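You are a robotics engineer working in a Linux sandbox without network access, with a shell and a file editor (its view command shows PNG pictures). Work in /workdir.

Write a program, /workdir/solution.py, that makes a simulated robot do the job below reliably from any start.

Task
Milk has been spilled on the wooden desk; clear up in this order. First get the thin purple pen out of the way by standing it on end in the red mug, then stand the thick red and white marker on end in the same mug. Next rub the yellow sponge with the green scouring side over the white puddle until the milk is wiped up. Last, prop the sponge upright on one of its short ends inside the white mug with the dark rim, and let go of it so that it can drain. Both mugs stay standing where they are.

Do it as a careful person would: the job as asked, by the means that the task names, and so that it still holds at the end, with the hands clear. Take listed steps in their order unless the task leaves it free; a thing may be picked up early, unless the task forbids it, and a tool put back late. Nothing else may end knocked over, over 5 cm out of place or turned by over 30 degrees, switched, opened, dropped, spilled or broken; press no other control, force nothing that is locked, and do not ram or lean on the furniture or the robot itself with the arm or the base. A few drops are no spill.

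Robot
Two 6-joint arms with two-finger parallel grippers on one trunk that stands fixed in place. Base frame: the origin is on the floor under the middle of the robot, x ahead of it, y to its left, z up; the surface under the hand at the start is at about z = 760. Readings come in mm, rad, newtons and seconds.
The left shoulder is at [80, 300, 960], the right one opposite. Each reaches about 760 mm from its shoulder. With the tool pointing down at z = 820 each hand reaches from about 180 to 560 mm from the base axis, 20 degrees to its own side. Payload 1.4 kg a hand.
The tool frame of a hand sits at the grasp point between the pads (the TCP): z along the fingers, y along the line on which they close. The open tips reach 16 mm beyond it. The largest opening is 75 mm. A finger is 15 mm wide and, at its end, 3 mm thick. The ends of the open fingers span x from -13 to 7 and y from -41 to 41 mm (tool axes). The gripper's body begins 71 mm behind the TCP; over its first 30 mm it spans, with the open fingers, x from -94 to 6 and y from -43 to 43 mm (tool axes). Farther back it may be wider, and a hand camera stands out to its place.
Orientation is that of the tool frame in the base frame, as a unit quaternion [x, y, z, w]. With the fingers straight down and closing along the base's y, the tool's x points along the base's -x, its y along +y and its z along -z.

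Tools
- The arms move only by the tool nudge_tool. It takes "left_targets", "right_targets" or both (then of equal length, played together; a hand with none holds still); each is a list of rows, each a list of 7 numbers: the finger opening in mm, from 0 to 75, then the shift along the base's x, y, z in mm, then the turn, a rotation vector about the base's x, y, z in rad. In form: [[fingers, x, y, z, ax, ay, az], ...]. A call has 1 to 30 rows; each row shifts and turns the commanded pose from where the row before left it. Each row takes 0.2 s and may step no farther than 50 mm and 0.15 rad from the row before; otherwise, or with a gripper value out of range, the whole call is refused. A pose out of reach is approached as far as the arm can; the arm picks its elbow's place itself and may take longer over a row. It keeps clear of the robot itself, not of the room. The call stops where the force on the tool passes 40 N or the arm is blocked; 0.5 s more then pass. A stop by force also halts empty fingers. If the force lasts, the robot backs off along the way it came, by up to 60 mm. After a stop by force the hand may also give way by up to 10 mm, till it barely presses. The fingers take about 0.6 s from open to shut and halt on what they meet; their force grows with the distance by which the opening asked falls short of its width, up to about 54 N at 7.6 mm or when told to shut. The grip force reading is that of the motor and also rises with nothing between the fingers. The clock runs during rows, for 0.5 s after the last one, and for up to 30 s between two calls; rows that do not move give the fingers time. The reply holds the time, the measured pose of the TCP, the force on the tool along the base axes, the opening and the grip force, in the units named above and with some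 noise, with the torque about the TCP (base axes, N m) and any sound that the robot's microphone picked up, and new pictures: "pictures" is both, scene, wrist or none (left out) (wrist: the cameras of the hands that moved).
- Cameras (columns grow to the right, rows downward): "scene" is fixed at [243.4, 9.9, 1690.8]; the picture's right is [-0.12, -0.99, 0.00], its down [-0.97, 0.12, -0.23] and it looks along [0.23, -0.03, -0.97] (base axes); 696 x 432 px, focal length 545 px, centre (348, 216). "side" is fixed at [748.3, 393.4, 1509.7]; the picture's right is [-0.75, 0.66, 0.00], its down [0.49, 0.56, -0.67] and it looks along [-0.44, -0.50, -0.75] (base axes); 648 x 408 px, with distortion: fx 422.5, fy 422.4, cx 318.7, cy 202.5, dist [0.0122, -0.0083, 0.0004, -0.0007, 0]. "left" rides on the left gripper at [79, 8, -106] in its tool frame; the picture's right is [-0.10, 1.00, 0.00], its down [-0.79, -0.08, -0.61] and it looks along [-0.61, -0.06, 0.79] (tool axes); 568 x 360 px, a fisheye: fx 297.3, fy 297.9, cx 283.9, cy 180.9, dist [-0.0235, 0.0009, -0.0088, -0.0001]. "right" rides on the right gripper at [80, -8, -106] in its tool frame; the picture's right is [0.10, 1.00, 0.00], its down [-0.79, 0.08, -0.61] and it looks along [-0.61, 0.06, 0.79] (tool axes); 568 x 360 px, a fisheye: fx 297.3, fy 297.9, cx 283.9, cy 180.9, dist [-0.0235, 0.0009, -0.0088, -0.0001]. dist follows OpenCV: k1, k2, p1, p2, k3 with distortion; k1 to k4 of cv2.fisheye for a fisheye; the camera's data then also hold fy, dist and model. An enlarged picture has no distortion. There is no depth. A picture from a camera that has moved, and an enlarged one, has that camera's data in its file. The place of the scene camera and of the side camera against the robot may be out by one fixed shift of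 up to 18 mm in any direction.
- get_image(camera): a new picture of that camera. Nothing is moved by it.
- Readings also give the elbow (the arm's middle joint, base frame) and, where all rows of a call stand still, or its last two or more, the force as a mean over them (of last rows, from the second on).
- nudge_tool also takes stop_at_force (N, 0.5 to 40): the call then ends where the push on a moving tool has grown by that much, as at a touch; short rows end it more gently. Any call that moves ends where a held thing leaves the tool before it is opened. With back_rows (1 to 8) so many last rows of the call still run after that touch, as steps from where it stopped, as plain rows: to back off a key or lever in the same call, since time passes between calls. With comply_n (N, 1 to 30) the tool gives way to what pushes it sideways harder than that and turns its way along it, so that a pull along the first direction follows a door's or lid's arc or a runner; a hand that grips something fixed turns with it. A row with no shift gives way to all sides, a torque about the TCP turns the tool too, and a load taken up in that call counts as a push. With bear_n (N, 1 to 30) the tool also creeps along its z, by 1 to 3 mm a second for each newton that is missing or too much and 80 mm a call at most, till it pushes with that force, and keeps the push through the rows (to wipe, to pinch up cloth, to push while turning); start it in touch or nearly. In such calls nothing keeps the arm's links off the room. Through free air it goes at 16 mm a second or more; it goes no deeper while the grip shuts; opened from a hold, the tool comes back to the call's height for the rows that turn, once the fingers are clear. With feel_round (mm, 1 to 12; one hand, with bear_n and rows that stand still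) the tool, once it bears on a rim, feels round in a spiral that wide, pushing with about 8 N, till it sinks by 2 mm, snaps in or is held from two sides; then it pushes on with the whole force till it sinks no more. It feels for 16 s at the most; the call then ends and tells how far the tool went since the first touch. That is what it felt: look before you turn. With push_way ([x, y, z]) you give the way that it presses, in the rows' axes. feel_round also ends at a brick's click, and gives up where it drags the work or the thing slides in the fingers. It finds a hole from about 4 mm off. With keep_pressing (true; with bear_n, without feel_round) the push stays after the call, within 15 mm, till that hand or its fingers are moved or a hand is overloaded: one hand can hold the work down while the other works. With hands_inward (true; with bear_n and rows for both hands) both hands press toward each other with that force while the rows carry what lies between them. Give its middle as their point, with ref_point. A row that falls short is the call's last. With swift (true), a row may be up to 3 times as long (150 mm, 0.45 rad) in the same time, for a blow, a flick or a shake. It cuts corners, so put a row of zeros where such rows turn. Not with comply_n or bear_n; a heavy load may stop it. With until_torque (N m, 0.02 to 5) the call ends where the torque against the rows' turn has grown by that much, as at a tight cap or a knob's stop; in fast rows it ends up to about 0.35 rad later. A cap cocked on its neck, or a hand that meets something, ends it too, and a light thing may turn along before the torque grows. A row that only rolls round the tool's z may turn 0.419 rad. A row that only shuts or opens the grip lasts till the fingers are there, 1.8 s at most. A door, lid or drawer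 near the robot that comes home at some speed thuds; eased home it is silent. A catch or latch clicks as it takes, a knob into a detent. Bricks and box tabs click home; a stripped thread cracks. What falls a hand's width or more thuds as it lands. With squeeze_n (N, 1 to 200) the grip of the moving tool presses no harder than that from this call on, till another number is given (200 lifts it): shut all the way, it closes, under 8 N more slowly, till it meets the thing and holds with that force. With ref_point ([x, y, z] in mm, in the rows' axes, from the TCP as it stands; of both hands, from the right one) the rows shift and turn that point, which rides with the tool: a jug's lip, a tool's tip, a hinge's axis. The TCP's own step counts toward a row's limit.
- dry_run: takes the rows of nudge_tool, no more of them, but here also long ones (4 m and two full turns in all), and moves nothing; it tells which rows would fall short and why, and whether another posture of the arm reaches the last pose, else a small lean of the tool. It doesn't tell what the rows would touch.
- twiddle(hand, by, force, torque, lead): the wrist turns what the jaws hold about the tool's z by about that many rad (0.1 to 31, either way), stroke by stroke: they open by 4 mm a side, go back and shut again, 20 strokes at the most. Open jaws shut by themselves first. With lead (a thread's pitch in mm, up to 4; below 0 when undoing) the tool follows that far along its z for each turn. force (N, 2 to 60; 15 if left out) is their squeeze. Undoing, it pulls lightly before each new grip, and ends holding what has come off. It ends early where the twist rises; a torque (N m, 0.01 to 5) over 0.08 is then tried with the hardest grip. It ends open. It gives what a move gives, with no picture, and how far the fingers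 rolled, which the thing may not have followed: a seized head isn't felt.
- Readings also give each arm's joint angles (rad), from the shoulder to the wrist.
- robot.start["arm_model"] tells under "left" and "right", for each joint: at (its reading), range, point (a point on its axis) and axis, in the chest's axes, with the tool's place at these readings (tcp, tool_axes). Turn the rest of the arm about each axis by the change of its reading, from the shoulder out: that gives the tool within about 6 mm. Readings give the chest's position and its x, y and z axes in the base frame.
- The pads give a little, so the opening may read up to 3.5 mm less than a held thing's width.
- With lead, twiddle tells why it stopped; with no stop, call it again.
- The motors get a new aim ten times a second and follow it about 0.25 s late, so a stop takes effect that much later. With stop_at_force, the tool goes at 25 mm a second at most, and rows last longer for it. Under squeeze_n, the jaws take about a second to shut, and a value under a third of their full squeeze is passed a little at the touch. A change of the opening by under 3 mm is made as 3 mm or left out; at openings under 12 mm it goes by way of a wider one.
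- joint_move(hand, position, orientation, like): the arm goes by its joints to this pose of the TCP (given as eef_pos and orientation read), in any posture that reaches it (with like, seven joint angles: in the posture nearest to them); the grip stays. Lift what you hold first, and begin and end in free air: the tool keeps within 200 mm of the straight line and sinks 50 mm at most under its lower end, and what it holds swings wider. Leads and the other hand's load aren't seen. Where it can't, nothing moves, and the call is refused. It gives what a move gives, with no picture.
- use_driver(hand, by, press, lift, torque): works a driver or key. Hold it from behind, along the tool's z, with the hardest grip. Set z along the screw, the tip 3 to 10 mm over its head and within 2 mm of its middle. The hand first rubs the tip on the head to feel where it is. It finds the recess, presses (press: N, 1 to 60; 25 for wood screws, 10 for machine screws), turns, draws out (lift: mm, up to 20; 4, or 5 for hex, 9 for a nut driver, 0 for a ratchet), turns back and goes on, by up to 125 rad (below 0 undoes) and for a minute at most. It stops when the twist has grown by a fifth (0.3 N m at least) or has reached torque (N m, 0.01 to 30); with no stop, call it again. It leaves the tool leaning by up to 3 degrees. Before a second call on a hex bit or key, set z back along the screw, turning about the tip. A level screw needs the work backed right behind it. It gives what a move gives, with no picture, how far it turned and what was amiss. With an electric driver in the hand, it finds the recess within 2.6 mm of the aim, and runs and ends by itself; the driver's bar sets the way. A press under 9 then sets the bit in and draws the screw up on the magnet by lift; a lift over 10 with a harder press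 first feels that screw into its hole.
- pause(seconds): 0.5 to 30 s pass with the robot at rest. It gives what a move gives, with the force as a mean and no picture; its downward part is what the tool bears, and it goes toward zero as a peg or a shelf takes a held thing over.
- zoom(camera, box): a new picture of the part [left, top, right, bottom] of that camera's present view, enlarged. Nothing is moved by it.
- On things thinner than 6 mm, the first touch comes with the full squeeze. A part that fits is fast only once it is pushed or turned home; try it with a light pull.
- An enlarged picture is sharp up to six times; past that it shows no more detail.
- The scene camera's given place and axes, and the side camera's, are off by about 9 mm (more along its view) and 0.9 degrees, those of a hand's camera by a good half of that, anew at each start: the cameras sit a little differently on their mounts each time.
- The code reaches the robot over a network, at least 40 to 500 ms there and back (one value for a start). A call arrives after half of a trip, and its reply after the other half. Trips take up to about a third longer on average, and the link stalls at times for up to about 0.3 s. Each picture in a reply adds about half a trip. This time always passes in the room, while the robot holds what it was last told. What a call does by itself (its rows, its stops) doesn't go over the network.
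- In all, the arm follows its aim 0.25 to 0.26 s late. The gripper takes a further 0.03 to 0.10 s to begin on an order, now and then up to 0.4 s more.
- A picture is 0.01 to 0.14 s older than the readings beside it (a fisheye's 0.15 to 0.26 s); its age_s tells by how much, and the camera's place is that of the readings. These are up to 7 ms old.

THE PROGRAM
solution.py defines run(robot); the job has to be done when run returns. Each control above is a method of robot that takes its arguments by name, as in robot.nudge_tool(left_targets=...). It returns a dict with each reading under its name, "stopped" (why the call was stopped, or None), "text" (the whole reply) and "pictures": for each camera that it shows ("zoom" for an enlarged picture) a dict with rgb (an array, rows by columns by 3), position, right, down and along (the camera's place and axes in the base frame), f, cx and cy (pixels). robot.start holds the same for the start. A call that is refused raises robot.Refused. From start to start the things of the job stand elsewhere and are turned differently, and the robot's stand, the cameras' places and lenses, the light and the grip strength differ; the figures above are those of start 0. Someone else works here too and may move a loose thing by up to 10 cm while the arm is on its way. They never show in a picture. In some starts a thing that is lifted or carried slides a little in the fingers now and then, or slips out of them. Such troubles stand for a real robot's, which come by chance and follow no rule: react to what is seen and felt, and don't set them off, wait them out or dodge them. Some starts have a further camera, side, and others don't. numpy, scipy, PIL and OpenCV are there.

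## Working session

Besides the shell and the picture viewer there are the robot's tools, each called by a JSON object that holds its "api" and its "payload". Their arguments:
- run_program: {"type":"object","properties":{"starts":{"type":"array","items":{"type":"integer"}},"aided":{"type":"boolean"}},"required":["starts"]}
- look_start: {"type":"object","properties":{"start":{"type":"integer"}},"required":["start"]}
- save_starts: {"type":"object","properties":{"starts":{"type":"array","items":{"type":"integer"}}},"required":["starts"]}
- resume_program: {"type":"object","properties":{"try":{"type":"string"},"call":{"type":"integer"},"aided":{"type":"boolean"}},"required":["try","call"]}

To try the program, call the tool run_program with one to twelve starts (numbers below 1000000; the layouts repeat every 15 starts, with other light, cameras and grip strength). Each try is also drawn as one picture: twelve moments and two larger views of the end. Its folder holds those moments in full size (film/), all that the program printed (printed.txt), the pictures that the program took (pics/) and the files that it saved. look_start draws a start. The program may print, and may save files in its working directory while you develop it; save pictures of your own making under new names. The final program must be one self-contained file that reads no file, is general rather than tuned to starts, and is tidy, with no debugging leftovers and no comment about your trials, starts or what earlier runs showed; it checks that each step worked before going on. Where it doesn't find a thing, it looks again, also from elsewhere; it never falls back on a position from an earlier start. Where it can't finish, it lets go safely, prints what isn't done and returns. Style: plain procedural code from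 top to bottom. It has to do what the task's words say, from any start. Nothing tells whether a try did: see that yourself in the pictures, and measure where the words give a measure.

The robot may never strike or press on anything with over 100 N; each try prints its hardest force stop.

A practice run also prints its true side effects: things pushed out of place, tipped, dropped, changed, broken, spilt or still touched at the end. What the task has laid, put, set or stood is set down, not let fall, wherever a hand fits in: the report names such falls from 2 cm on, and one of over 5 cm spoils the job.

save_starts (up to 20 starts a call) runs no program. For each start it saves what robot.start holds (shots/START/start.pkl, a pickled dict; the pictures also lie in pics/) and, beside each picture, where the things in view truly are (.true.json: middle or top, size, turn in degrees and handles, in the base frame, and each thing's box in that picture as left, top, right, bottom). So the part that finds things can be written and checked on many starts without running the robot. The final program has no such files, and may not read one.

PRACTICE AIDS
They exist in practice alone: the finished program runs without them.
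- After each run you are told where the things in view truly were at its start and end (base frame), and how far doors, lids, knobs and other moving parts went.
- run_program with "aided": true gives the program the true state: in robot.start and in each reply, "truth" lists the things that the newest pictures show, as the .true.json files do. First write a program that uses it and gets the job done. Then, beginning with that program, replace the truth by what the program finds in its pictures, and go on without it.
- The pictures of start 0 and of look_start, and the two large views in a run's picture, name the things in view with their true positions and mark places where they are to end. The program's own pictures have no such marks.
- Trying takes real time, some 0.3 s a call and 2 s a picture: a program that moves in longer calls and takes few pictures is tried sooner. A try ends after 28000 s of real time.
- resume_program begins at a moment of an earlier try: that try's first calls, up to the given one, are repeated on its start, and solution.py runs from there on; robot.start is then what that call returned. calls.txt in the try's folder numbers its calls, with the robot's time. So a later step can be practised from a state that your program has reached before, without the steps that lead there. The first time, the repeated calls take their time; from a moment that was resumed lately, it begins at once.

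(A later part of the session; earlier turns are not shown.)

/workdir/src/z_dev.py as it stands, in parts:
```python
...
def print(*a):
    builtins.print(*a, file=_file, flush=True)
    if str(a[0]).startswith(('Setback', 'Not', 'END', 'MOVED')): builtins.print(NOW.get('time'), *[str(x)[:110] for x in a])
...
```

```bash
cd /workdir/tmp; cat p.py; python p.py 019_start41 0 75 t | cut -c1-230
```

```text
import sys,re,glob
# p.py RUN from to [t]
q="";L=open((glob.glob(f'/workdir/runs/{sys.argv[1]}*/log.txt')+glob.glob(f'/workdir/runs/{sys.argv[1]}*/printed.txt'))[0]).read().split('\n'); a,b=int(sys.argv[2]),int(sys.argv[3]); n=0; last={}
for l in L:
    m=re.match(r'(\d+) t=',l)
    if m: n=int(m[1])
    if 'truth' in l:
        T={k:(c,t) for k,c,t in eval(l.split('truth')[1])}; ch={k:v for k,v in T.items() if last.get(k)!=v}; last.update(T)
        if ch and a<=n<=b: print('     TRUE',' '.join(f'{k} {[int(x) for x in v[0]]} {v[1] or ""}' for k,v in ch.items()))
        continue
    if a<=n<=b:
        if 'locate' in l and re.search(r'q=0\.[0-3]',l) and len(sys.argv)<5: continue
        l=re.sub(r'F \[(.*?), (.*?), (.*?)\]',r'Fz \3',l); l=re.sub(r' +',' ',l); l=l.replace('survey/survey','survey').replace('stand_in_mug/come_to_mug','come').replace('steer/glide','steer'); l=re.sub(r' x \[.*?\]$','',l) if 'locate' in l else l
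        if 'locate' in l and len(sys.argv)<5: q=re.search(r'\[\d+\]',l)[0]+re.search(r' q=\S+',l)[0]; continue
        if 'track' in l: l=l.replace('track',q if len(sys.argv)<5 else '')
        l=re.sub(r'\] \[[-\d. ]*\] Fz','] Fz',l).replace('[ ','[').replace('; the commanded pose is now the measured one','')
        print(l[:190])
1 t=1.7 l get_ready/park/travel n=5 [291.6 350.4 959.8] lag [1.6 0.4 -0.2] Fz -0.8 o 74.9 0.0 
     TRUE pen [485, -25, 765]  mug [515, 73, 807]  marker pen [416, 103, 769]  sponge [556, -102, 776]  enamel mug [532, -271, 800] 
3 t=4.0 r get_ready/park/travel n=5 [293.1 -350.8 959.2] lag [3.1 -0.8 -0.8] Fz 1.0 o 74.9 0.1 
 [0] locate pen q=0.87 [492.3 -33.5 764.4]
 [0] locate marker q=0.89 [422.4 96.1 769. ]
 [0] locate sponge q=0.92 [564.4 -114. 775.5]
 [0] locate red mug q=0.68 [527.5 83.6 855.1]
 [0] locate white mug q=0.65 [552.2 -291.8 840.1]
 [1] locate white mug q=0.49 [548.7 -289.4 841.3]
 handle white mug 156
 [2] locate red mug q=0.72 [526.9 84.2 856.4]
 handle red mug -100
SURVEY 4.0 lying ['pen', 'marker', 'sponge', 'red mug', 'white mug'] standing [] puddle 4924 [422. -128.8 760. ]
PLAN pen stand 0.06 left [11.3 40.1 0. ] (20, 0) cpu 0.2
8 t=12.0 l pick_up/travel n=14 [420.6 -46.8 893.7] lag [-2.5 0.5 4.6] Fz 0.3 o 32.4 0.2 
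     TRUE mug [493, 12, 807] 
 [3] locate pen q=0.76 [487.4 -22.2 764.5]
  there [487.4 -22.2 764.5] level [0. 0.]
 [5] locate red mug q=0.75 [505.9 22.2 856.5]
 handle red mug -168
MOVED red mug [-21.1 -62. 0. ]
Setback: there is no room for the hand at the pen
12 t=17.4 l recover/park/travel n=14 [291.1 350.6 958.7] lag [1.1 0.6 -1.3] Fz -0.6 o 74.9 0.0 
 [6] locate pen q=0.51 [492.8 -35.1 764.4]
 [6] locate marker q=0.89 [422.4 96.2 769. ]
 [6] locate sponge q=0.92 [564.4 -113.8 775.5]
 [6] locate red mug q=0.68 [505.5 21. 855.1]
 [6] locate white mug q=0.62 [552.1 -291.7 840.1]
 [7] locate white mug q=0.49 [548.9 -289.4 841.3]
 handle white mug 156
 [8] locate red mug q=0.73 [505. 21.6 856.4]
 handle red mug -104
 [8] standing pen q=0.00 [484.5 39.3 830.6] x [-0.13, 0.09, 0.99]
SURVEY 17.4 lying ['marker', 'sponge', 'red mug', 'white mug', 'pen'] standing [] puddle 4924 [422. -128.8 760. ]
PLAN pen stand 0.32 right [8.4 40.1 5.7] (20, 0) cpu 0.2
16 t=24.3 r pick_up/travel n=11 [419.5 -46.7 891.4] lag [-3.5 -1.3 2.3] Fz -0.1 o 32.4 0.1 
 [9] locate pen q=0.76 [481.3 -31.8 757.2]
  there [481.3 -31.8 757.2] level [0. 0.]
20 t=27.8 r pick_up/glide n=5 [432.1 -46.3 884.4] lag [-0.5 -0.1 -3.6] Fz 0.3 o 32.4 0.1 
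21 t=29.4 r pick_up/straddle_rod/come_over/steer n=4 [434.8 -44.3 836.3] lag [1.4 1.7 5.8] Fz 2.8 o 32.4 0.1 
 [12] locate pen q=0.74 [489.6 -30.3 749.5]
  there [489.6 -30.3 749.5] level [0. 0.]
23 t=31.6 r pick_up/straddle_rod/come_over/steer n=4 [440.4 -44.2 784.3] lag [0.8 2.5 5. ] Fz 2.6 o 32.4 0.0 
 [13] locate pen q=0.86 [504.1 -24.3 747.5]
  there [504.1 -24.3 747.5] level [0. 0.]
25 t=34.3 r pick_up/straddle_rod/come_over/steer n=6 [456. -38. 783.5] lag [1.6 2.9 5.4] Fz 2.3 o 32.4 0.0 
 [14] locate pen q=0.88 [498.6 -26.7 749.7]
  there [498.6 -26.7 749.7] level [0. 0.]
27 t=36.3 r pick_up/straddle_rod/steer n=3 [450. -41.4 770.5] lag [1.8 2.6 6.5] Fz 4.0 o 32.4 0.1 
28 t=37.6 r pick_up/straddle_rod/touch_down/glide n=2 [450.1 -41.5 770.2] lag [1.9 2.5 12.2] Fz 8.0 o 32.4 0.1 
29 t=38.7 r pick_up/straddle_rod/touch_down/glide n=2 [450.2 -41.7 770.3] lag [2. 2.3 8.6] Fz 6.3 o 32.4 0.1 
30 t=40.1 r pick_up/straddle_rod/set_fingers n=1 [451.2 -40.9 770.8] lag [3. 3.1 9.1] Fz 2.6 o 17.6 0.1 
31 t=41.9 r pick_up/straddle_rod/glide n=2 [450.8 -41.6 769. ] lag [2.6 2.4 8.4] Fz 3.2 o 14.4 0.0 
32 t=43.3 r pick_up/set_fingers n=1 [451.7 -41. 769. ] lag [3.5 3. 8.4] Fz 3.6 o 7.4 38.7 
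     TRUE pen [486, -25, 766] 8
33 t=45.1 r pick_up/rise/glide n=5 [446.8 -44.7 865. ] lag [-1.4 -0.7 -5. ] Fz -1.2 o 7.4 38.4 
     TRUE pen [481, -29, 860] 9 mug [480, 19, 807] 
 [15] held pen q=0.73 [-26.8 -0.2 43.9] foot [-76.1 -0.9 86.3] pitch 49.3
SIDE pen 0.22 (150, [-0.2, -0.15, 0.97], array([0., 0., 0.]), 'release', np.float64(3.0))
35 t=51.0 r come/travel n=22 [350.9 67.1 1003.6] lag [0.3 0.1 -0.2] Fz 0.9 o 7.4 38.8 
     TRUE pen [355, 76, 967] 95
 [16] held pen q=0.59 [-26.8 -0.2 43.9] foot [-76.1 -0.9 86.3] pitch 49.3
 [16] locate red mug q=0.76 [492.3 23.2 854.3]
  there [496.2 34. 855.3] level [1.5 4.2]
 [17] held pen q=0.59 [-26.8 -0.2 43.9] foot [-76.1 -0.9 86.3] pitch 49.3
SIDE pen 0.23 (150, [-0.2, -0.15, 0.97], array([0., 0., 0.]), 'release', np.float64(3.0))
39 t=55.5 r come/steer n=10 [440.4 11.5 1010.2] lag [-1.4 1.7 -4. ] Fz 0.9 o 7.4 38.5 
     TRUE pen [448, 14, 978] 103
 [19] held pen q=0.55 [-26.8 -0.2 43.9] foot [-76.1 -0.9 86.3] pitch 49.3
 [19] locate red mug q=0.72 [494.1 30.6 856.5]
  there [494.1 30.6 856.5] level [1.5 4.2]
41 t=57.5 r come/steer n=3 [447.5 13.1 990.1] lag [-2.1 2.2 6.3] Fz 1.6 o 7.4 38.5 
     TRUE pen [456, 16, 958] 103
 [20] held pen q=0.49 [-26.8 -0.2 43.9] foot [-76.1 -0.9 86.3] pitch 49.3
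 [20] locate red mug q=0.78 [494. 29.9 857.7]
  there [494. 29.9 857.7] level [1.5 4.2]
43 t=59.6 r stand_in_mug/sink/glide n=3 [449.4 13.8 974.8] lag [-2.1 1.7 4.9] Fz 1.1 o 7.4 38.5 
     TRUE pen [458, 16, 943] 103
44 t=61.0 r stand_in_mug/sink/glide n=3 [451.7 15.8 960.6] lag [-1.8 2.5 4.7] Fz 2.1 o 7.4 39.3 
     TRUE pen [460, 18, 929] 103
45 t=62.4 r stand_in_mug/sink/glide n=3 [453.8 17. 947.8] lag [-1.6 2.5 5.8] Fz 1.2 o 7.4 38.8 
     TRUE pen [462, 19, 916] 103
 [21] held pen q=0.50 [-26.8 -0.2 43.9] foot [-76.1 -0.9 86.3] pitch 49.3
 [21] locate red mug q=0.78 [496.4 30.3 853.8]
  there [496.4 30.3 853.8] level [1.5 4.2]
47 t=64.4 r stand_in_mug/sink/glide n=3 [456.9 18.7 933.1] lag [-1.7 2.3 5.5] Fz 1.3 o 7.4 38.5 
     TRUE pen [465, 21, 901] 103
48 t=65.8 r stand_in_mug/sink/glide n=3 [460.6 20.8 918.4] lag [-1.3 2.5 5.3] Fz 1.1 o 7.4 38.6 
     TRUE pen [469, 23, 887] 103
49 t=67.2 r stand_in_mug/sink/glide n=3 [462.7 22.2 903.1] lag [-2.4 2. 4.5] Fz 2.0 o 7.4 38.5 
     TRUE pen [471, 24, 872] 103
50 t=68.6 r stand_in_mug/sink/glide n=3 [465.7 23. 886.9] lag [-2.6 0.9 2.8] Fz 0.6 o 7.4 38.6 
     TRUE pen [474, 24, 855] 103
51 t=70.1 r stand_in_mug/sink/glide n=3 [468.4 23.8 872.2] lag [-3.2 -0.3 2.5] Fz 0.8 o 7.4 39.0 
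     TRUE pen [477, 25, 841] 103
 [22] held pen q=0.36 [-26.8 -0.2 43.9] foot [-76.1 -0.9 86.3] pitch 49.3
 [22] locate red mug q=0.86 [498.9 30.7 851. ]
  there [498.9 30.7 851. ] level [1.5 4.2]
53 t=71.8 r stand_in_mug/let_go/set_fingers n=1 [468.6 24.1 872.3] lag [-3. 0. 2.6] Fz 1.0 o 31.6 0.1 
     TRUE pen [471, 24, 829] 106
54 t=73.8 r stand_in_mug/let_go/glide n=6 [469.8 25. 940. ] lag [-1.8 0.9 -9.7] Fz -1.9 o 31.6 0.2 
     TRUE pen [469, 29, 829] 109
 [23] locate red mug q=0.87 [497.2 30.9 853.7]
  there [497.2 30.9 853.7] level [1.5 4.2]
 [23] standing pen q=0.95 [471.4 24.7 828.2] x [-0.09, 0.09, 0.99]
56 t=79.6 r survey/park/travel n=22 [291.8 -348.9 959.3] lag [1.8 1.1 -0.7] Fz 2.5 o 74.9 0.1 
 [24] locate pen q=0.26 [474.1 -11.3 764.4]
 [24] locate marker q=0.89 [422.4 96.2 769. ]
 [24] locate sponge q=0.92 [564.4 -113.9 775.5]
 [24] locate red mug q=0.69 [498.1 26.4 855.1]
 [24] locate white mug q=0.68 [552.3 -291.3 840.1]
 [25] locate white mug q=0.49 [548.9 -289.4 841.3]
 handle white mug 156
 [26] locate red mug q=0.72 [497.6 26.7 856.3]
 handle red mug -124
 [26] standing pen q=1.00 [479.8 22.7 827.5] x [0.34, -0.0, -0.94]
SURVEY 79.6 lying ['marker', 'sponge', 'red mug', 'white mug'] standing ['pen'] puddle 4924 [422. -128.8 760. ]
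PLAN marker stand 0.26 left [-86.4 40.1 0. ] (20, 0) cpu 2.6
60 t=89.7 l pick_up/travel n=14 [415.1 172. 889.8] lag [-2.7 2.9 0.7] Fz -0.2 o 42.1 0.0 
 [27] locate marker q=0.84 [412.2 108. 768.4]
  there [412.2 108. 768.4] level [0. 0.]
64 t=93.1 l pick_up/glide n=5 [411.2 161.3 885.6] lag [-0. 0.1 -2.5] Fz 0.7 o 42.1 0.0 
65 t=94.7 l pick_up/straddle_rod/come_over/steer n=4 [412.9 161. 840.4] lag [1.6 0.2 4.3] Fz 1.7 o 42.1 0.0 
 [30] locate marker q=0.80 [415.2 107.3 766.2]
  there [415.2 107.3 766.2] level [0. 0.]
67 t=97.0 l pick_up/straddle_rod/come_over/steer n=4 [414.6 160.5 797.8] lag [2.8 0.4 4.7] Fz 1.4 o 42.1 0.0 
 [31] locate marker q=0.71 [414.5 102.1 763. ]
  there [414.5 102.1 763. ] level [0. 0.]
69 t=99.6 l pick_up/straddle_rod/come_over/steer n=6 [412.7 156.4 794.1] lag [3.1 1.7 4.6] Fz 0.8 o 42.1 0.2 
 [32] locate marker q=0.72 [413.8 99.9 762.9]
  there [413.8 99.9 762.9] level [0. 0.]
71 t=101.7 l pick_up/straddle_rod/steer n=3 [412. 152.4 776.9] lag [3.3 1.1 4.5] Fz 2.0 o 42.1 0.1 
72 t=102.9 l pick_up/straddle_rod/touch_down/glide n=2 [412. 152. 773.5] lag [3.3 0.7 7.1] Fz 4.7 o 42.1 0.1 
73 t=104.1 l pick_up/straddle_rod/touch_down/glide n=2 [412. 152. 773.2] lag [3.3 0.7 12.8] Fz 7.3 o 42.1 0.4 
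74 t=105.3 l pick_up/straddle_rod/touch_down/glide n=2 [412. 152. 773.5] lag [3.3 0.7 6.8] Fz 3.6 o 42.1 0.1 
75 t=107.3 l pick_up/set_fingers n=1 [412.3 151.3 773.5] lag [3.6 -0. 6.8] Fz 2.4 o 19.5 23.5 
     TRUE marker pen [416, 102, 769] 1
```

View /workdir/runs/019_start41/film.png

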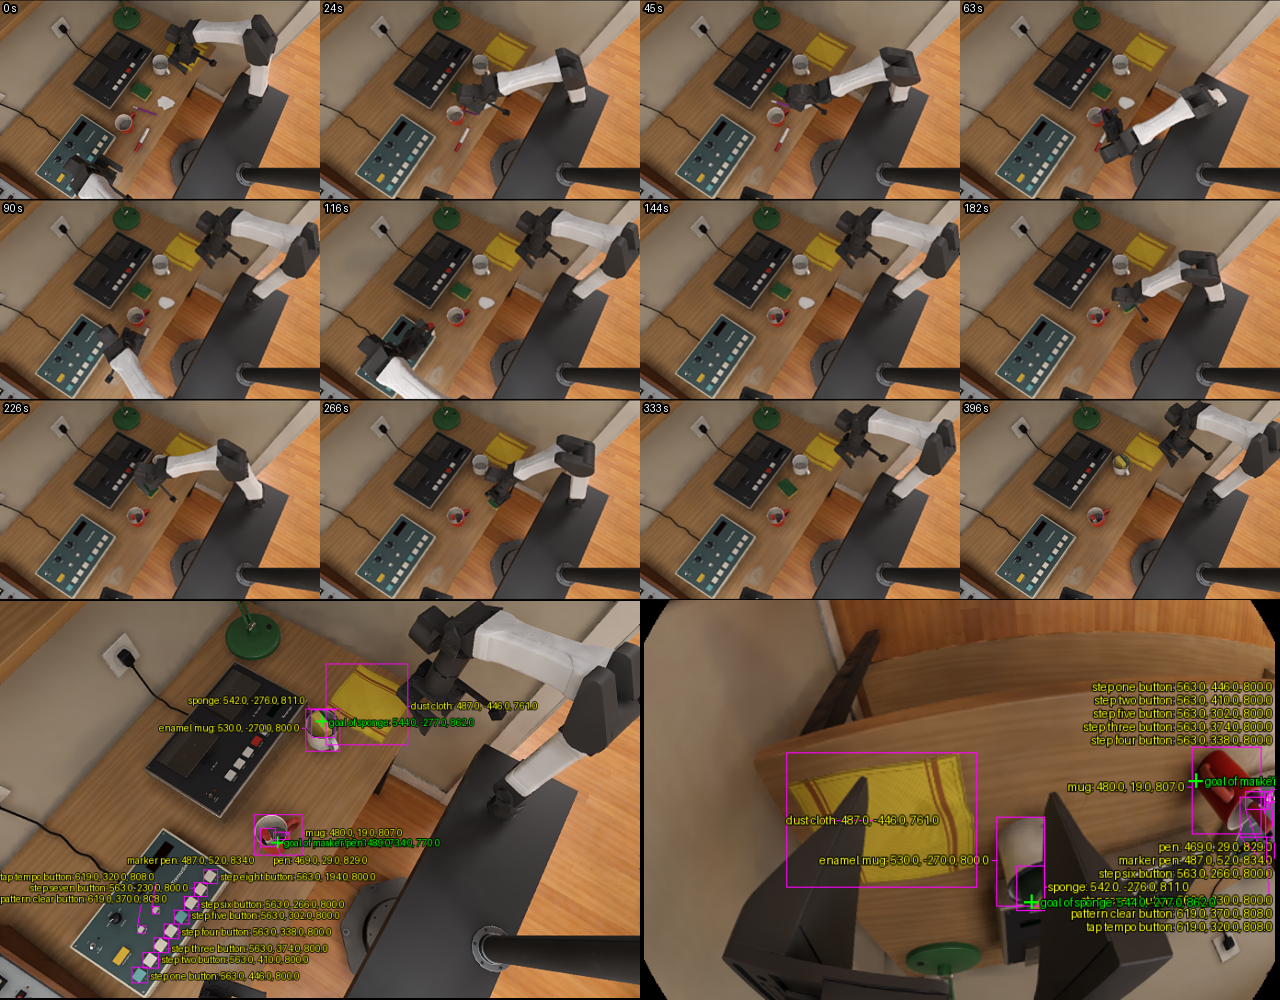

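```bash
cd /workdir/tmp; python p.py 019_start42 44 125 | cut -c1-200
```

```text
45 t=51.6 l survey/park/travel n=20 [293.5 350.8 959.7] lag [3.5 0.8 -0.3] Fz 1.5 o 74.8 0.0 
 handle white mug -140
 handle red mug -4
 [19] standing pen q=1.00 [529.1 104.2 826.2] x [0.37, 0.08, -0.93]
SURVEY 51.6 lying ['marker', 'sponge', 'red mug', 'white mug'] standing ['pen'] puddle 4428 [428.2 -89.2 760. ]
PLAN marker stand 0.28 left [-31.6 40.1 0. ] (20, 0) cpu 1.7
49 t=58.4 l pick_up/travel n=7 [370.9 311.6 893.6] lag [1.4 1.7 4.5] Fz 1.1 o 42.0 0.1 
 [20] q=0.86 there [410.5 280. 769.1] level [-0.4 -0.8]
53 t=60.9 l pick_up/glide n=5 [365.1 308.2 888.2] lag [-0.1 0.3 0.1] Fz 0.7 o 42.0 0.0 
54 t=62.3 l pick_up/straddle_rod/come_over/steer n=4 [366.6 308.3 838.3] lag [1.2 0.9 4.1] Fz 2.4 o 42.0 0.1 
 [23] q=0.84 there [412.2 282.6 766.2] level [-0.4 -0.8]
56 t=64.1 l pick_up/straddle_rod/come_over/steer n=4 [367.3 310. 796.5] lag [1.7 0.3 3.3] Fz 2.6 o 42.0 0.1 
 [24] q=0.72 there [415.7 283.4 763.5] level [-0.4 -0.8]
58 t=65.7 l pick_up/straddle_rod/steer n=3 [370. 310.7 776.9] lag [1.5 0.1 2.6] Fz 1.2 o 42.0 0.1 
59 t=66.7 l pick_up/straddle_rod/touch_down/glide n=2 [370.1 310.6 774.7] lag [1.6 0. 6.4] Fz 0.3 o 42.0 0.1 stopped in row 2 (left hand): the force on the tool passed its limit at 40 N (the
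Setback: the left hand was stopped: stopped in row 2 (left hand): the force on the tool passed its limit at 40 N (the readings are from after the stop)
60 t=68.3 l recover/park/rise/glide n=5 [368. 310.8 875.5] lag [-2.1 0.2 -4.5] Fz -2.6 o 42.0 0.1 
61 t=70.7 l recover/park/travel n=9 [288.8 348.1 958.5] lag [-1.2 -1.9 -1.5] Fz -1.7 o 75.0 0.1 
 handle white mug -112
 handle red mug -4
 [27] standing pen q=1.00 [529.1 104.2 826.1] x [0.37, 0.08, -0.93]
SURVEY 70.7 lying ['marker', 'sponge', 'red mug', 'white mug'] standing ['pen'] puddle 4428 [428.2 -89.2 760. ]
PLAN marker stand 0.28 left [-31.5 40.1 0. ] (20, 0) cpu 1.8
65 t=77.6 l pick_up/travel n=7 [370.7 310.8 892.3] lag [1.3 1. 3.2] Fz 1.7 o 43.2 0.1 
 [28] q=0.87 there [410.6 280.4 768.9] level [-0.4 -0.8]
69 t=80.1 l pick_up/glide n=5 [365.9 308.6 887.9] lag [0.7 0.4 -0.3] Fz 0.7 o 43.2 0.1 
70 t=81.5 l pick_up/straddle_rod/come_over/steer n=4 [366. 308.7 836.9] lag [1.2 1.1 2.5] Fz 2.3 o 43.2 0.1 
 [31] q=0.81 there [412.3 282.9 766.4] level [-0.4 -0.8]
72 t=83.2 l pick_up/straddle_rod/come_over/steer n=3 [367.4 310.6 797. ] lag [1.7 1.1 2.1] Fz 2.0 o 43.2 0.1 
 [32] q=0.71 there [415.2 283.5 763.9] level [-0.4 -0.8]
74 t=84.8 l pick_up/straddle_rod/steer n=3 [369.5 310.5 778.1] lag [1.6 0.6 2.2] Fz 1.8 o 43.2 0.0 
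75 t=85.8 l pick_up/straddle_rod/touch_down/glide n=2 [369.9 310.6 774.5] lag [2. 0.7 4.6] Fz 0.0 o 43.2 0.0 stopped in row 2 (left hand): the force on the tool passed its limit at 40 N (the
Setback: the left hand was stopped: stopped in row 2 (left hand): the force on the tool passed its limit at 40 N (the readings are from after the stop)
76 t=87.4 l recover/park/rise/glide n=5 [367.8 310. 876.7] lag [-2.1 -0.6 -3.3] Fz -2.5 o 43.2 0.1 
77 t=89.8 l recover/park/travel n=9 [288.6 348.8 959.3] lag [-1.4 -1.2 -0.7] Fz -3.7 o 75.0 0.0 
 handle white mug -136
 handle red mug -4
 [35] standing pen q=1.00 [529.2 104.1 826.2] x [0.37, 0.08, -0.93]
SURVEY 89.8 lying ['marker', 'sponge', 'red mug', 'white mug'] standing ['pen'] puddle 4428 [428.2 -89.2 760. ]
PLAN marker stand 0.28 left [-31.6 40.1 0. ] (20, 0) cpu 1.8
81 t=96.9 l pick_up/travel n=7 [369.7 311.1 892.6] lag [0.4 1.1 3.5] Fz 0.6 o 43.8 0.0 
 [36] q=0.87 there [411. 279.7 768.4] level [-0.4 -0.8]
85 t=99.4 l pick_up/glide n=5 [365.3 308.1 887.3] lag [-0.3 0.6 -0.8] Fz 0.5 o 40.8 0.1 
86 t=100.8 l pick_up/straddle_rod/come_over/steer n=4 [366.8 308.3 836.5] lag [0.7 1.4 2.1] Fz 0.8 o 40.8 0.0 
 [39] q=0.82 there [412.4 282.5 766.1] level [-0.4 -0.8]
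88 t=102.4 l pick_up/straddle_rod/come_over/steer n=3 [367.7 310.9 797. ] lag [1.4 1.9 1.9] Fz 4.2 o 40.8 0.0 
 [40] q=0.73 there [415.5 283.5 763.6] level [-0.4 -0.8]
90 t=104.0 l pick_up/straddle_rod/steer n=3 [369.7 310.7 777.9] lag [1.1 1.5 2.1] Fz 2.4 o 40.8 0.2 
91 t=105.1 l pick_up/straddle_rod/touch_down/glide n=2 [370.5 311. 774.3] lag [1.9 1.8 4.5] Fz 6.6 o 40.8 0.2 
92 t=106.3 l pick_up/straddle_rod/touch_down/glide n=2 [370.5 310.5 773.8] lag [1.9 1.3 10. ] Fz 15.7 o 40.8 0.0 
93 t=107.3 l pick_up/straddle_rod/touch_down/glide n=2 [370.5 310.6 774. ] lag [1.9 1.4 4.3] Fz 5.8 o 40.8 0.3 
94 t=109.7 l pick_up/set_fingers n=1 [367.9 306.4 773.2] lag [-0.7 -2.8 3.5] Fz 6.9 o 18.6 22.1 
     TRUE marker pen [416, 278, 770] 17
95 t=111.7 l pick_up/rise/glide n=5 [367.5 308.9 863.9] lag [-1.1 -0.3 -6.1] Fz -0.3 o 0.0 0.0 stopped in row 4 (left hand): the held thing left the tool 
     TRUE marker pen [406, 286, 770] 72
Setback: the left hand was stopped: stopped in row 4 (left hand): the held thing left the tool
96 t=112.7 l recover/park/rise/glide n=2 [365.2 308.1 876. ] lag [-2.3 -0.8 -4. ] Fz -2.6 o 0.0 0.0 
97 t=115.2 l recover/park/travel n=9 [288.9 347.9 959.7] lag [-1.1 -2.1 -0.3] Fz -1.4 o 74.6 0.0 
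 handle white mug 92
 handle red mug -4
 [43] standing pen q=1.00 [529.1 104.1 826.2] x [0.37, 0.08, -0.93]
SURVEY 115.2 lying ['marker', 'sponge', 'red mug', 'white mug'] standing ['pen'] puddle 4428 [428.2 -89.2 760. ]
PLAN marker stand 0.28 left [-29.6 40.1 0. ] (20, 0) cpu 1.6
101 t=121.9 l pick_up/travel n=7 [355.7 310.4 891.3] lag [0.2 1.3 2.2] Fz 2.5 o 43.0 0.2 
 [44] q=0.87 there [400. 280.2 765.7] level [-0.4 -0.8]
105 t=124.3 l pick_up/glide n=5 [353.5 306.4 888.3] lag [-0.2 0. 0.2] Fz -0.9 o 43.0 0.0 
106 t=125.7 l pick_up/straddle_rod/come_over/steer n=4 [355.9 307.2 834.4] lag [1.8 0.9 3.7] Fz 0.9 o 43.0 0.1 
 [47] q=0.85 there [404.3 281.5 762.8] level [-0.4 -0.8]
108 t=127.5 l pick_up/straddle_rod/come_over/steer n=4 [357.8 307.7 792.8] lag [1.6 0.9 2.5] Fz 3.1 o 43.0 0.0 
     TRUE marker pen [402, 196, 768] 162
 [47] q=0.85 unseen [404.3 281.5 762.8] level [-0.4 -0.8]
Setback: the marker is unseen
110 t=129.3 l recover/park/rise/glide n=4 [353.5 307. 877.5] lag [-2.7 0.2 -2.5] Fz -2.8 o 43.0 0.1 
111 t=131.8 l recover/park/travel n=9 [288.3 348.3 959.5] lag [-1.7 -1.7 -0.5] Fz -1.1 o 75.0 0.1 
 handle white mug -140
 handle red mug -4
 [51] standing pen q=1.00 [529.1 104.1 826.2] x [0.37, 0.08, -0.93]
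SURVEY 131.8 lying ['marker', 'sponge', 'red mug', 'white mug'] standing ['pen'] puddle 4428 [428.2 -89.2 760. ]
PLAN marker stand 0.28 left [-17.8 40.1 0. ] (20, 0) cpu 2.5
115 t=138.8 l pick_up/travel n=6 [346.4 205.2 892.6] lag [0.3 -1. 3.5] Fz 0.2 o 43.0 0.0 
 [52] q=0.87 there [394.9 194.7 766.4] level [-0.4 -0.8]
119 t=141.2 l pick_up/glide n=5 [344.4 209.5 889.1] lag [0.5 -0.6 0.9] Fz -0.1 o 43.0 0.1 
120 t=142.6 l pick_up/straddle_rod/come_over/steer n=4 [344.5 209.5 833.8] lag [0.8 -1.3 3.2] Fz 2.9 o 43.0 0.0 
 [55] q=0.84 there [399.4 196.9 762.4] level [-0.4 -0.8]
122 t=144.4 l pick_up/straddle_rod/come_over/steer n=4 [349.4 213. 793.7] lag [1.7 -1.2 3.4] Fz 2.6 o 43.0 0.1 
 [56] q=0.73 there [403.4 196.4 760.9] level [-0.4 -0.8]
124 t=146.1 l pick_up/straddle_rod/steer n=3 [352. 213.2 774.1] lag [1. -0.4 2.5] Fz 2.2 o 43.0 0.0 
125 t=147.1 l pick_up/straddle_rod/touch_down/glide n=2 [352.2 212.9 772.7] lag [1.2 -0.7 7.1] Fz 12.0 o 42.8 0.1 
```

```bash
cd /workdir/tmp; grep -n "Setback" ../runs/019_start45/log.txt | cut -c1-400;  python p.py 019_start45 98 142 | cut -c1-200
```

```text
314:Setback: the right hand was stopped: stopped in row 9 (right hand): the force on the tool passed its limit at 40 N (the readings are from after the stop); the commanded pose is now the measured one
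100 t=123.2 r pick_up/glide n=4 [599.8 -85.5 894.9] lag [-1.9 3.3 6.6] Fz 0.5 o 75.0 0.2 
101 t=124.7 r pick_up/straddle_sponge/come_over/steer n=4 [605. -90.7 850.2] lag [1.5 1.4 9.8] Fz 2.0 o 75.0 0.1 
 [42] q=0.96 there [608.5 -92.5 770.2] level [2.5 0.3]
103 t=126.4 r pick_up/straddle_sponge/come_over/steer n=3 [601.7 -93. 816.9] lag [2.3 0.9 9.9] Fz 2.2 o 75.0 0.1 
 [43] q=0.98 there [608.6 -91.3 769.9] level [2.3 0.8]
105 t=128.8 r pick_up/straddle_sponge/come_over/steer n=6 [603.2 -90.1 819. ] lag [4.4 2.1 12.5] Fz 2.5 o 75.0 0.1 
 [44] q=0.98 there [607.7 -89.2 769.9] level [2.3 0.8]
107 t=130.5 r pick_up/straddle_sponge/steer n=3 [598.2 -91.3 792.3] lag [2.4 0.1 8.8] Fz 2.1 o 75.0 0.1 
 [45] q=0.94 there [607.8 -88.1 769.7] level [2.3 0.8]
109 t=132.1 r pick_up/straddle_sponge/steer n=3 [597.3 -90.3 774.2] lag [-0.6 -1.9 4.8] Fz 1.3 o 75.0 0.1 
 [46] q=0.88 there [609.4 -87.1 769.9] level [2.3 0.8]
111 t=135.3 r pick_up/set_fingers n=1 [599.7 -89.2 774.4] lag [1.8 -0.8 5. ] Fz 2.6 o 43.1 7.7 
     TRUE sponge [604, -90, 777] 
112 t=136.9 r pick_up/rise/glide n=5 [595.9 -90.9 858.8] lag [-2. -2.5 -11.2] Fz -1.6 o 43.1 8.1 
     TRUE sponge [600, -91, 859] 
 [47] held sponge q=0.63 [-3. -0. 12.5] foot [-40.3 -0.4 41.1] pitch 52.5
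114 t=139.7 r wipe/travel n=8 [466.4 -62.9 870.7] lag [1.3 1.4 7.6] Fz 1.1 o 43.1 7.4 
     TRUE sponge [471, -62, 871] 
 [48] held sponge q=0.62 [-3.6 0.1 13.4] foot [-41. -0.5 42. ] pitch 52.6
117 t=142.2 r wipe/steer n=6 [464.3 -64.6 785.4] lag [1.6 1.3 6.5] Fz 2.3 o 43.1 7.5 
     TRUE sponge [469, -63, 786] 
118 t=143.3 r wipe/touch_down/glide n=2 [464. -64.6 779.1] lag [1.3 1.3 6.2] Fz 2.3 o 43.1 7.7 
     TRUE sponge [469, -63, 779] 
119 t=144.3 r wipe/touch_down/glide n=2 [464.6 -63.6 775. ] lag [1.9 2.3 8.1] Fz 4.5 o 43.1 7.9 
     TRUE sponge [469, -62, 777] 
120 t=145.4 r wipe/touch_down/glide n=2 [465.8 -63.3 773. ] lag [3.1 2.6 12.1] Fz 5.2 o 43.1 8.2 
     TRUE sponge [470, -62, 776] 
121 t=146.5 r wipe/touch_down/glide n=2 [465.9 -63.4 773. ] lag [3.2 2.5 13.2] Fz 6.5 o 43.1 8.4 
122 t=149.0 r wipe n=9 [466.1 -63.6 773. ] lag [2. 15.8 13.2] Fz 4.2 o 43.1 7.8 
     TRUE sponge [470, -60, 777] 
123 t=151.5 r wipe n=9 [477.1 -38. 773.6] lag [13. 1.4 13.8] Fz 3.7 o 43.1 8.3 
     TRUE sponge [483, -39, 776] 
124 t=153.8 r wipe n=9 [452. -70.5 774.6] lag [-12.1 28.9 14.8] Fz -0.7 o 43.1 7.5 stopped in row 9 (right hand): the force on the tool passed its limit at 40 N (the readings are from after 
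     TRUE sponge [457, -70, 777] 
Setback: the right hand was stopped: stopped in row 9 (right hand): the force on the tool passed its limit at 40 N (the readings are from after the stop)
125 t=155.7 r recover/glide n=6 [448.6 -72.6 897.5] lag [-3.4 -2.1 -8.9] Fz -1.1 o 43.1 7.7 
     TRUE sponge [453, -71, 897] 
126 t=158.1 r recover/lay_down/travel n=7 [445.3 56.7 862.6] lag [-3.9 -0.9 -0.9] Fz 0.3 o 43.1 7.8 
     TRUE sponge [450, 60, 860] 
 [50] held sponge q=0.64 [-3.3 0.3 13.5] foot [-40.6 -0.6 42.2] pitch 52.5
128 t=160.5 r recover/lay_down/steer n=5 [450.9 61. 792.6] lag [-2.6 2.5 4.9] Fz 0.9 o 43.1 8.1 
     TRUE sponge [454, 65, 791] 
129 t=161.6 r recover/lay_down/touch_down/glide n=2 [450.9 60.8 787.8] lag [-2.6 2.3 6.1] Fz 1.7 o 43.1 8.4 
     TRUE sponge [454, 64, 786] 
130 t=162.6 r recover/lay_down/touch_down/glide n=2 [450.7 60.6 781.8] lag [-2.8 2.1 6.1] Fz 1.6 o 43.1 7.8 
     TRUE sponge [454, 64, 780] 
131 t=163.7 r recover/lay_down/touch_down/glide n=2 [451.4 61.4 777.7] lag [-2.1 2.9 8. ] Fz 4.2 o 43.1 8.3 
     TRUE sponge [455, 65, 777] 
132 t=164.8 r recover/lay_down/touch_down/glide n=2 [452.3 62. 775.6] lag [-1.2 3.5 11.9] Fz 4.1 o 43.1 8.4 
     TRUE sponge [455, 65, 776] 
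133 t=165.8 r recover/lay_down/touch_down/glide n=2 [452.7 62.3 775.9] lag [-0.8 3.8 8.4] Fz 3.1 o 43.1 8.1 
     TRUE sponge [456, 65, 776] 
134 t=166.9 r recover/lay_down/let_go/set_fingers n=1 [453.5 59.3 776.4] lag [0. 0.8 8.9] Fz 4.4 o 74.9 0.2 
135 t=168.8 r recover/lay_down/let_go/glide n=6 [413.4 49. 825.2] lag [1.7 -0.9 -7.8] Fz -1.3 o 75.0 0.0 
     TRUE sponge [453, 60, 776] 
 hangs False
137 t=170.3 r recover/park/rise/glide n=3 [410.6 45.9 868.7] lag [-1.1 -4. -11.3] Fz -2.0 o 75.0 0.0 
138 t=174.0 r recover/park/travel n=15 [292.3 -350.9 957.7] lag [2.3 -0.9 -2.3] Fz 0.3 o 75.0 0.1 
 handle white mug 44
 handle red mug 12
 [54] standing pen q=1.00 [544.6 150.5 826.6] x [0.17, 0.25, -0.95]
 [54] standing marker q=1.00 [552. 158.7 830.2] x [0.17, -0.17, -0.97]
SURVEY 174.0 lying ['sponge', 'red mug', 'white mug'] standing ['pen', 'marker'] puddle 4644 [473.1 -56.3 760. ]
 milk left 69.75
PLAN sponge wipe 0.02 left [18.5 28.6 0. ] (43.0, 8) cpu 0.2
```

```bash
cd /workdir/tmp; cat > t23.py <<'E'
import re,glob,sys,numpy as np
for f in sorted(glob.glob('/workdir/runs/01[79]_*/log.txt')):
    out=[];pl=''
    for l in open(f):
        if l.startswith('PLAN sponge wipe'): out.append('\n     '+' '.join(l.split()[4:8]))
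        m=re.match(r'\d+ t=\S+ . wipe n=\d+ \[(.*?)\] lag \[(.*?)\].*F \[(.*?)\]',l)
        if m:
            g=np.array(m[2].split(),float); out.append(f'{np.hypot(*g[:2]):.0f}/{g[2]:.0f}'+('!' if 'force on' in l else ''))
        if 'milk left' in l: out.append('L'+l.split()[-1])
    print(f.split('/')[3][2:],' '.join(out).lstrip('\n '))
E
python t23.py
```

```text
7_start27 13/13 21/15 15/12 54/17 46/16 12/11 31/12 46/16 31/14 11/11 30/10 46/14 11/11 10/10 14/7 16/8 19/8 L0.0
7_start28 
7_start30 12/13 22/14 11/13 21/15 10/13 77/15! L0.0
7_start32 8/12 25/15 18/10 30/14 30/7 26/12 28/6 24/11 24/6 25/11 11/9 L0.0
7_start33 12/11 24/13 9/10 57/14 13/9 38/11 43/13 7/9 23/7 57/13 12/8 31/8 38/11 9/8 19/6 L0.0
7_start34 10/10 19/10 13/9 20/11 14/8 24/11 13/8 23/11 11/9 24/11 22/10 L0.0
7_start35 14/11 19/11 14/10 21/11 13/10 20/11 13/10 20/11 13/10 17/10 20/11 L0.0
7_start36 14/13 14/13 13/13 12/13 12/13 12/13 12/13 11/13 11/13 11/12 11/13 11/12 11/13 L481.5 13/12 9/10 25/10 21/11 29/11 31/12 44/11 30/8 20/5 11/4 19/6 7/6 L0.0
7_start37 11/10 20/10 14/8 24/10 11/7 20/10 12/8 19/11 10/8 21/10 21/10 L0.0
7_start38 8/10 25/10 11/8 25/9 8/8 23/9 9/9 25/9 10/9 22/9 13/11 L0.0
7_start39 15/12 29/15 27/15 25/15 23/15 14/12 21/11 60/16 54/16 14/14 12/13 18/11 64/16 57/16 49/16 13/13 23/10 61/16 56/16 19/14 16/12 19/10 51/15 49/16 47/16 36/15 22/14 11/12 22/11 L0.0
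7_start46 
9_start40 right [80. 14.3 -5.7] 9/11 31/13 26/13 47/13 18/9 34/13 34/13 18/8 24/11 18/8 39/13 24/10 17/8 33/12 31/12 15/8 L0.0
9_start41 right [-1.9 28.6 0. 15/10 6/12 20/11 11/11 18/11 10/11 22/11 10/10 18/9 5/12 23/9 L49.5 
     right [350.6 28.6 0. 11/8 27/11 30/8 43/9 38/10 17/5 63/10 43/8 22/3 8/2 56/2 11/3 9/4 18/4 11/3 10/4 6/4 L0.0
9_start42 right [ 0.3 28.6 11/9 20/9 11/8 21/10 9/8 21/10 9/8 21/10 11/8 20/9 22/9 L0.0
9_start43 right [ 0.1 40.1 11/13 22/16 11/12 23/16 10/12 22/16 10/12 22/16 9/12 22/16 16/16 L0.0
9_start44 right [103.5 14.3 -11.5] 12/16 7/11 30/16 26/14 15/9 50/14 29/12 17/7 54/12 23/10 34/7 18/8 65/13 23/10 41/8 32/8 22/8 46/12 26/10 14/10 L0.0
9_start45 right [-2.7 40.1 0. 16/13 13/14 31/15! L69.75 
     left [18.5 28.6 0. 13/15 22/16 12/15 19/15 12/14 20/15 12/14 21/15 12/14 21/15 22/16 L0.0
9_start47 right [ 69. 14.3 6/8 24/11 21/6 27/10 25/5 28/10 27/4 25/9 21/4 22/8 11/7 L0.0
9_start48 right [ 0.2 28.6 13/12 26/13 14/11 21/12 11/10 22/11 12/9 22/11 12/10 22/11 22/11 L0.0
9_start49 right [ 4.2 28.6 11/10 23/11 14/9 43/14 9/7 15/7 6/5 15/7 5/6 16/7 16/6 L0.0
9_start53 right [112.3 14.3 -11.5] 8/12 32/15 32/15 20/10 45/14 25/12 26/9 48/14 25/11 23/9 48/12 24/10 22/9 34/12 20/10 16/10 L0.0
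9_start59 right [102.6 14.3 -5.7] 8/8 26/11 18/6 29/10 17/6 28/10 17/6 30/11 20/6 27/10 12/8 L0.0
9_start61 right [ 84.8 14.3 8/11 27/12 19/10 30/11 30/7 29/9 21/6 25/8 19/6 23/8 12/8 L0.0
```

```bash
cd /workdir/tmp; grep -A1 -E "^[0-9]+ t=\S+ . wipe" ../runs/019_start41/log.txt | grep -v "^--" | sed -E "s/.*\('sponge', (\[[^]]*\]).*/      sponge \1/; s/ +/ /g" | tail -44 | cut -c1-220
```

```text
183 t=267.1 r wipe/touch_down/glide n=2 [ 369.5 -167.6 785.5] lag [1. 0.8 3.4] [-0.3 -0.7 0.1] F [-0.1, 0.3, 2.4] o 42.1 6.8 
 sponge [369.0, -162.0, 779.0]
184 t=268.4 r wipe/touch_down/glide n=2 [ 369.7 -167.9 781.4] lag [1.2 0.5 5.3] [-0.3 -0.7 0.1] F [-0.8, -0.4, 3.4] o 42.1 7.3 
 sponge [369.0, -162.0, 777.0]
185 t=269.6 r wipe/touch_down/glide n=2 [ 370.4 -167.5 778.7] lag [1.9 0.9 8.6] [-0.2 -0.8 0.2] F [-0.6, -1.4, 6.4] o 42.1 7.9 
 sponge [369.0, -162.0, 776.0]
186 t=270.8 r wipe/touch_down/glide n=2 [ 370.7 -167.5 777.6] lag [2.2 0.9 9.3] [-0.2 -0.8 0.2] F [-1.9, -1.0, 7.4] o 42.1 8.0 
 sponge [369.0, -162.0, 776.0]
187 t=273.4 r wipe n=9 [ 374.1 -167.7 776.5] lag [-10.6 2.9 8.2] [ 1.6 1.9 -0.1] F [-6.4, -1.5, 7.2] o 42.1 7.1 
 sponge [372.0, -163.0, 776.0]
188 t=275.1 r wipe n=9 [ 372.1 -166. 778.9] lag [26.8 -2.3 10.6] [-3. 3.5 -1.9] F [0.1, -0.9, 2.3] o 42.1 7.5 stopped in row 3 (right hand): the held thing left the tool; the commanded pose is now the measured one 
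 sponge [371.0, -162.0, 776.0]
189 t=277.6 r wipe n=7 [ 374.6 -159.3 776.5] lag [29.3 4.4 8.2] [ 0.4 -6. -0.4] F [-0.1, -0.8, 1.4] o 42.1 7.5 stopped in row 7 (right hand): the held thing left the tool; the commanded pose is now the measured one 
 sponge [374.0, -155.0, 776.0]
190 t=279.2 r wipe n=10 [ 362.5 -164.4 778.1] lag [-41.8 9.7 8.8] [ 2.4 -5.2 0.4] F [0.7, 0.6, 0.2] o 42.1 6.9 stopped in row 3 (right hand): the held thing left the tool; the commanded pose is now the measured one 
 sponge [362.0, -159.0, 776.0]
191 t=281.8 r wipe n=9 [ 368. -184.2 779.2] lag [-36.3 -10.1 9.9] [-1.2 8.3 -1.5] F [-8.8, -3.5, 13.1] o 41.7 5.3 
 sponge [365.0, -181.0, 777.0]
192 t=284.4 r wipe n=9 [ 345. -156.3 774.5] lag [16.5 4.4 5.2] [ 0.2 -3.4 0.1] F [4.4, 1.2, 1.8] o 42.1 8.5 
 sponge [346.0, -150.0, 775.0]
193 t=286.8 r wipe n=9 [ 351.9 -195.6 781.2] lag [-59.3 -20.3 9.9] [2.5 8.5 0.1] F [0.2, 0.2, 2.2] o 42.1 7.4 stopped in row 6 (right hand): the held thing left the tool; the commanded pose is now the measured one 
 sponge [350.0, -191.0, 777.0]
194 t=288.6 r wipe n=5 [ 372.1 -193.9 779.4] lag [-39.1 -18.6 8.1] [-3.1 8.5 -2.1] F [-10.2, -4.2, 12.6] o 41.7 4.9 
 sponge [368.0, -192.0, 777.0]
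195 t=291.2 r wipe n=9 [ 350.4 -158.3 775.9] lag [21.9 2.4 2.9] [-0.1 -4.8 0. ] F [5.4, 2.4, -0.4] o 42.1 8.6 
 sponge [351.0, -152.0, 776.0]
196 t=293.8 r wipe n=9 [ 408.8 -182.9 777.5] lag [-2.4 -7.6 2.2] [-1.2 0.1 -0.3] F [-3.7, -2.5, 3.2] o 42.1 7.4 
 sponge [408.0, -181.0, 776.0]
197 t=296.2 r wipe n=9 [ 376.3 -130.6 777.8] lag [47.8 30.1 2.5] [-0.3 -5. -0.1] F [0.4, -0.6, 0.3] o 42.1 7.6 stopped in row 6 (right hand): the held thing left the tool; the commanded pose is now the measured one 
 sponge [376.0, -126.0, 776.0]
198 t=297.9 r wipe n=5 [ 336.5 -153.1 778.5] lag [8. 7.6 3.2] [ 1.1 -1.5 0.2] F [2.8, 2.1, -0.3] o 42.1 7.0 
 sponge [336.0, -146.0, 776.0]
199 t=300.6 r wipe n=9 [ 403.6 -179.4 778.9] lag [-7.6 -4.1 3.6] [-0.2 1.4 -0.2] F [-4.2, -3.0, 3.8] o 42.1 7.0 
 sponge [403.0, -177.0, 776.0]
200 t=303.3 r wipe n=9 [ 352.6 -150. 778.8] lag [12.3 12.8 3.5] [ 1.3 -1.9 0.3] F [-0.3, -0.7, 0.2] o 42.1 7.9 stopped in row 8 (right hand): the held thing left the tool; the commanded pose is now the measured one 
 sponge [351.0, -144.0, 776.0]
201 t=304.5 r wipe n=2 [ 349.3 -155.9 778.3] lag [9. 6.9 3. ] [ 1.1 -1.8 0.3] F [3.2, 2.5, -0.6] o 42.1 7.6 
 sponge [349.0, -149.0, 776.0]
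202 t=306.2 r wipe n=10 [ 361.1 -162.8 778.8] lag [-8.8 5.2 3.5] [1.2 1.5 0.3] F [-0.1, 1.5, 0.2] o 42.1 7.6 stopped in row 3 (right hand): the held thing left the tool; the commanded pose is now the measured one 
 sponge [360.0, -158.0, 776.0]
203 t=308.5 r wipe n=8 [ 364.7 -165.1 778.8] lag [-5.2 2.9 3.5] [0.7 1.1 0.2] F [-3.6, 0.0, 2.9] o 42.1 7.0 
 sponge [362.0, -159.0, 776.0]
204 t=310.1 r wipe/rise/glide n=4 [ 368.2 -168.3 853.5] lag [-1.7 -0.3 -6.5] [-0.4 0.8 -0.1] F [-1.0, 0.3, -3.1] o 42.1 7.2 
 sponge [366.0, -163.0, 848.0]
```

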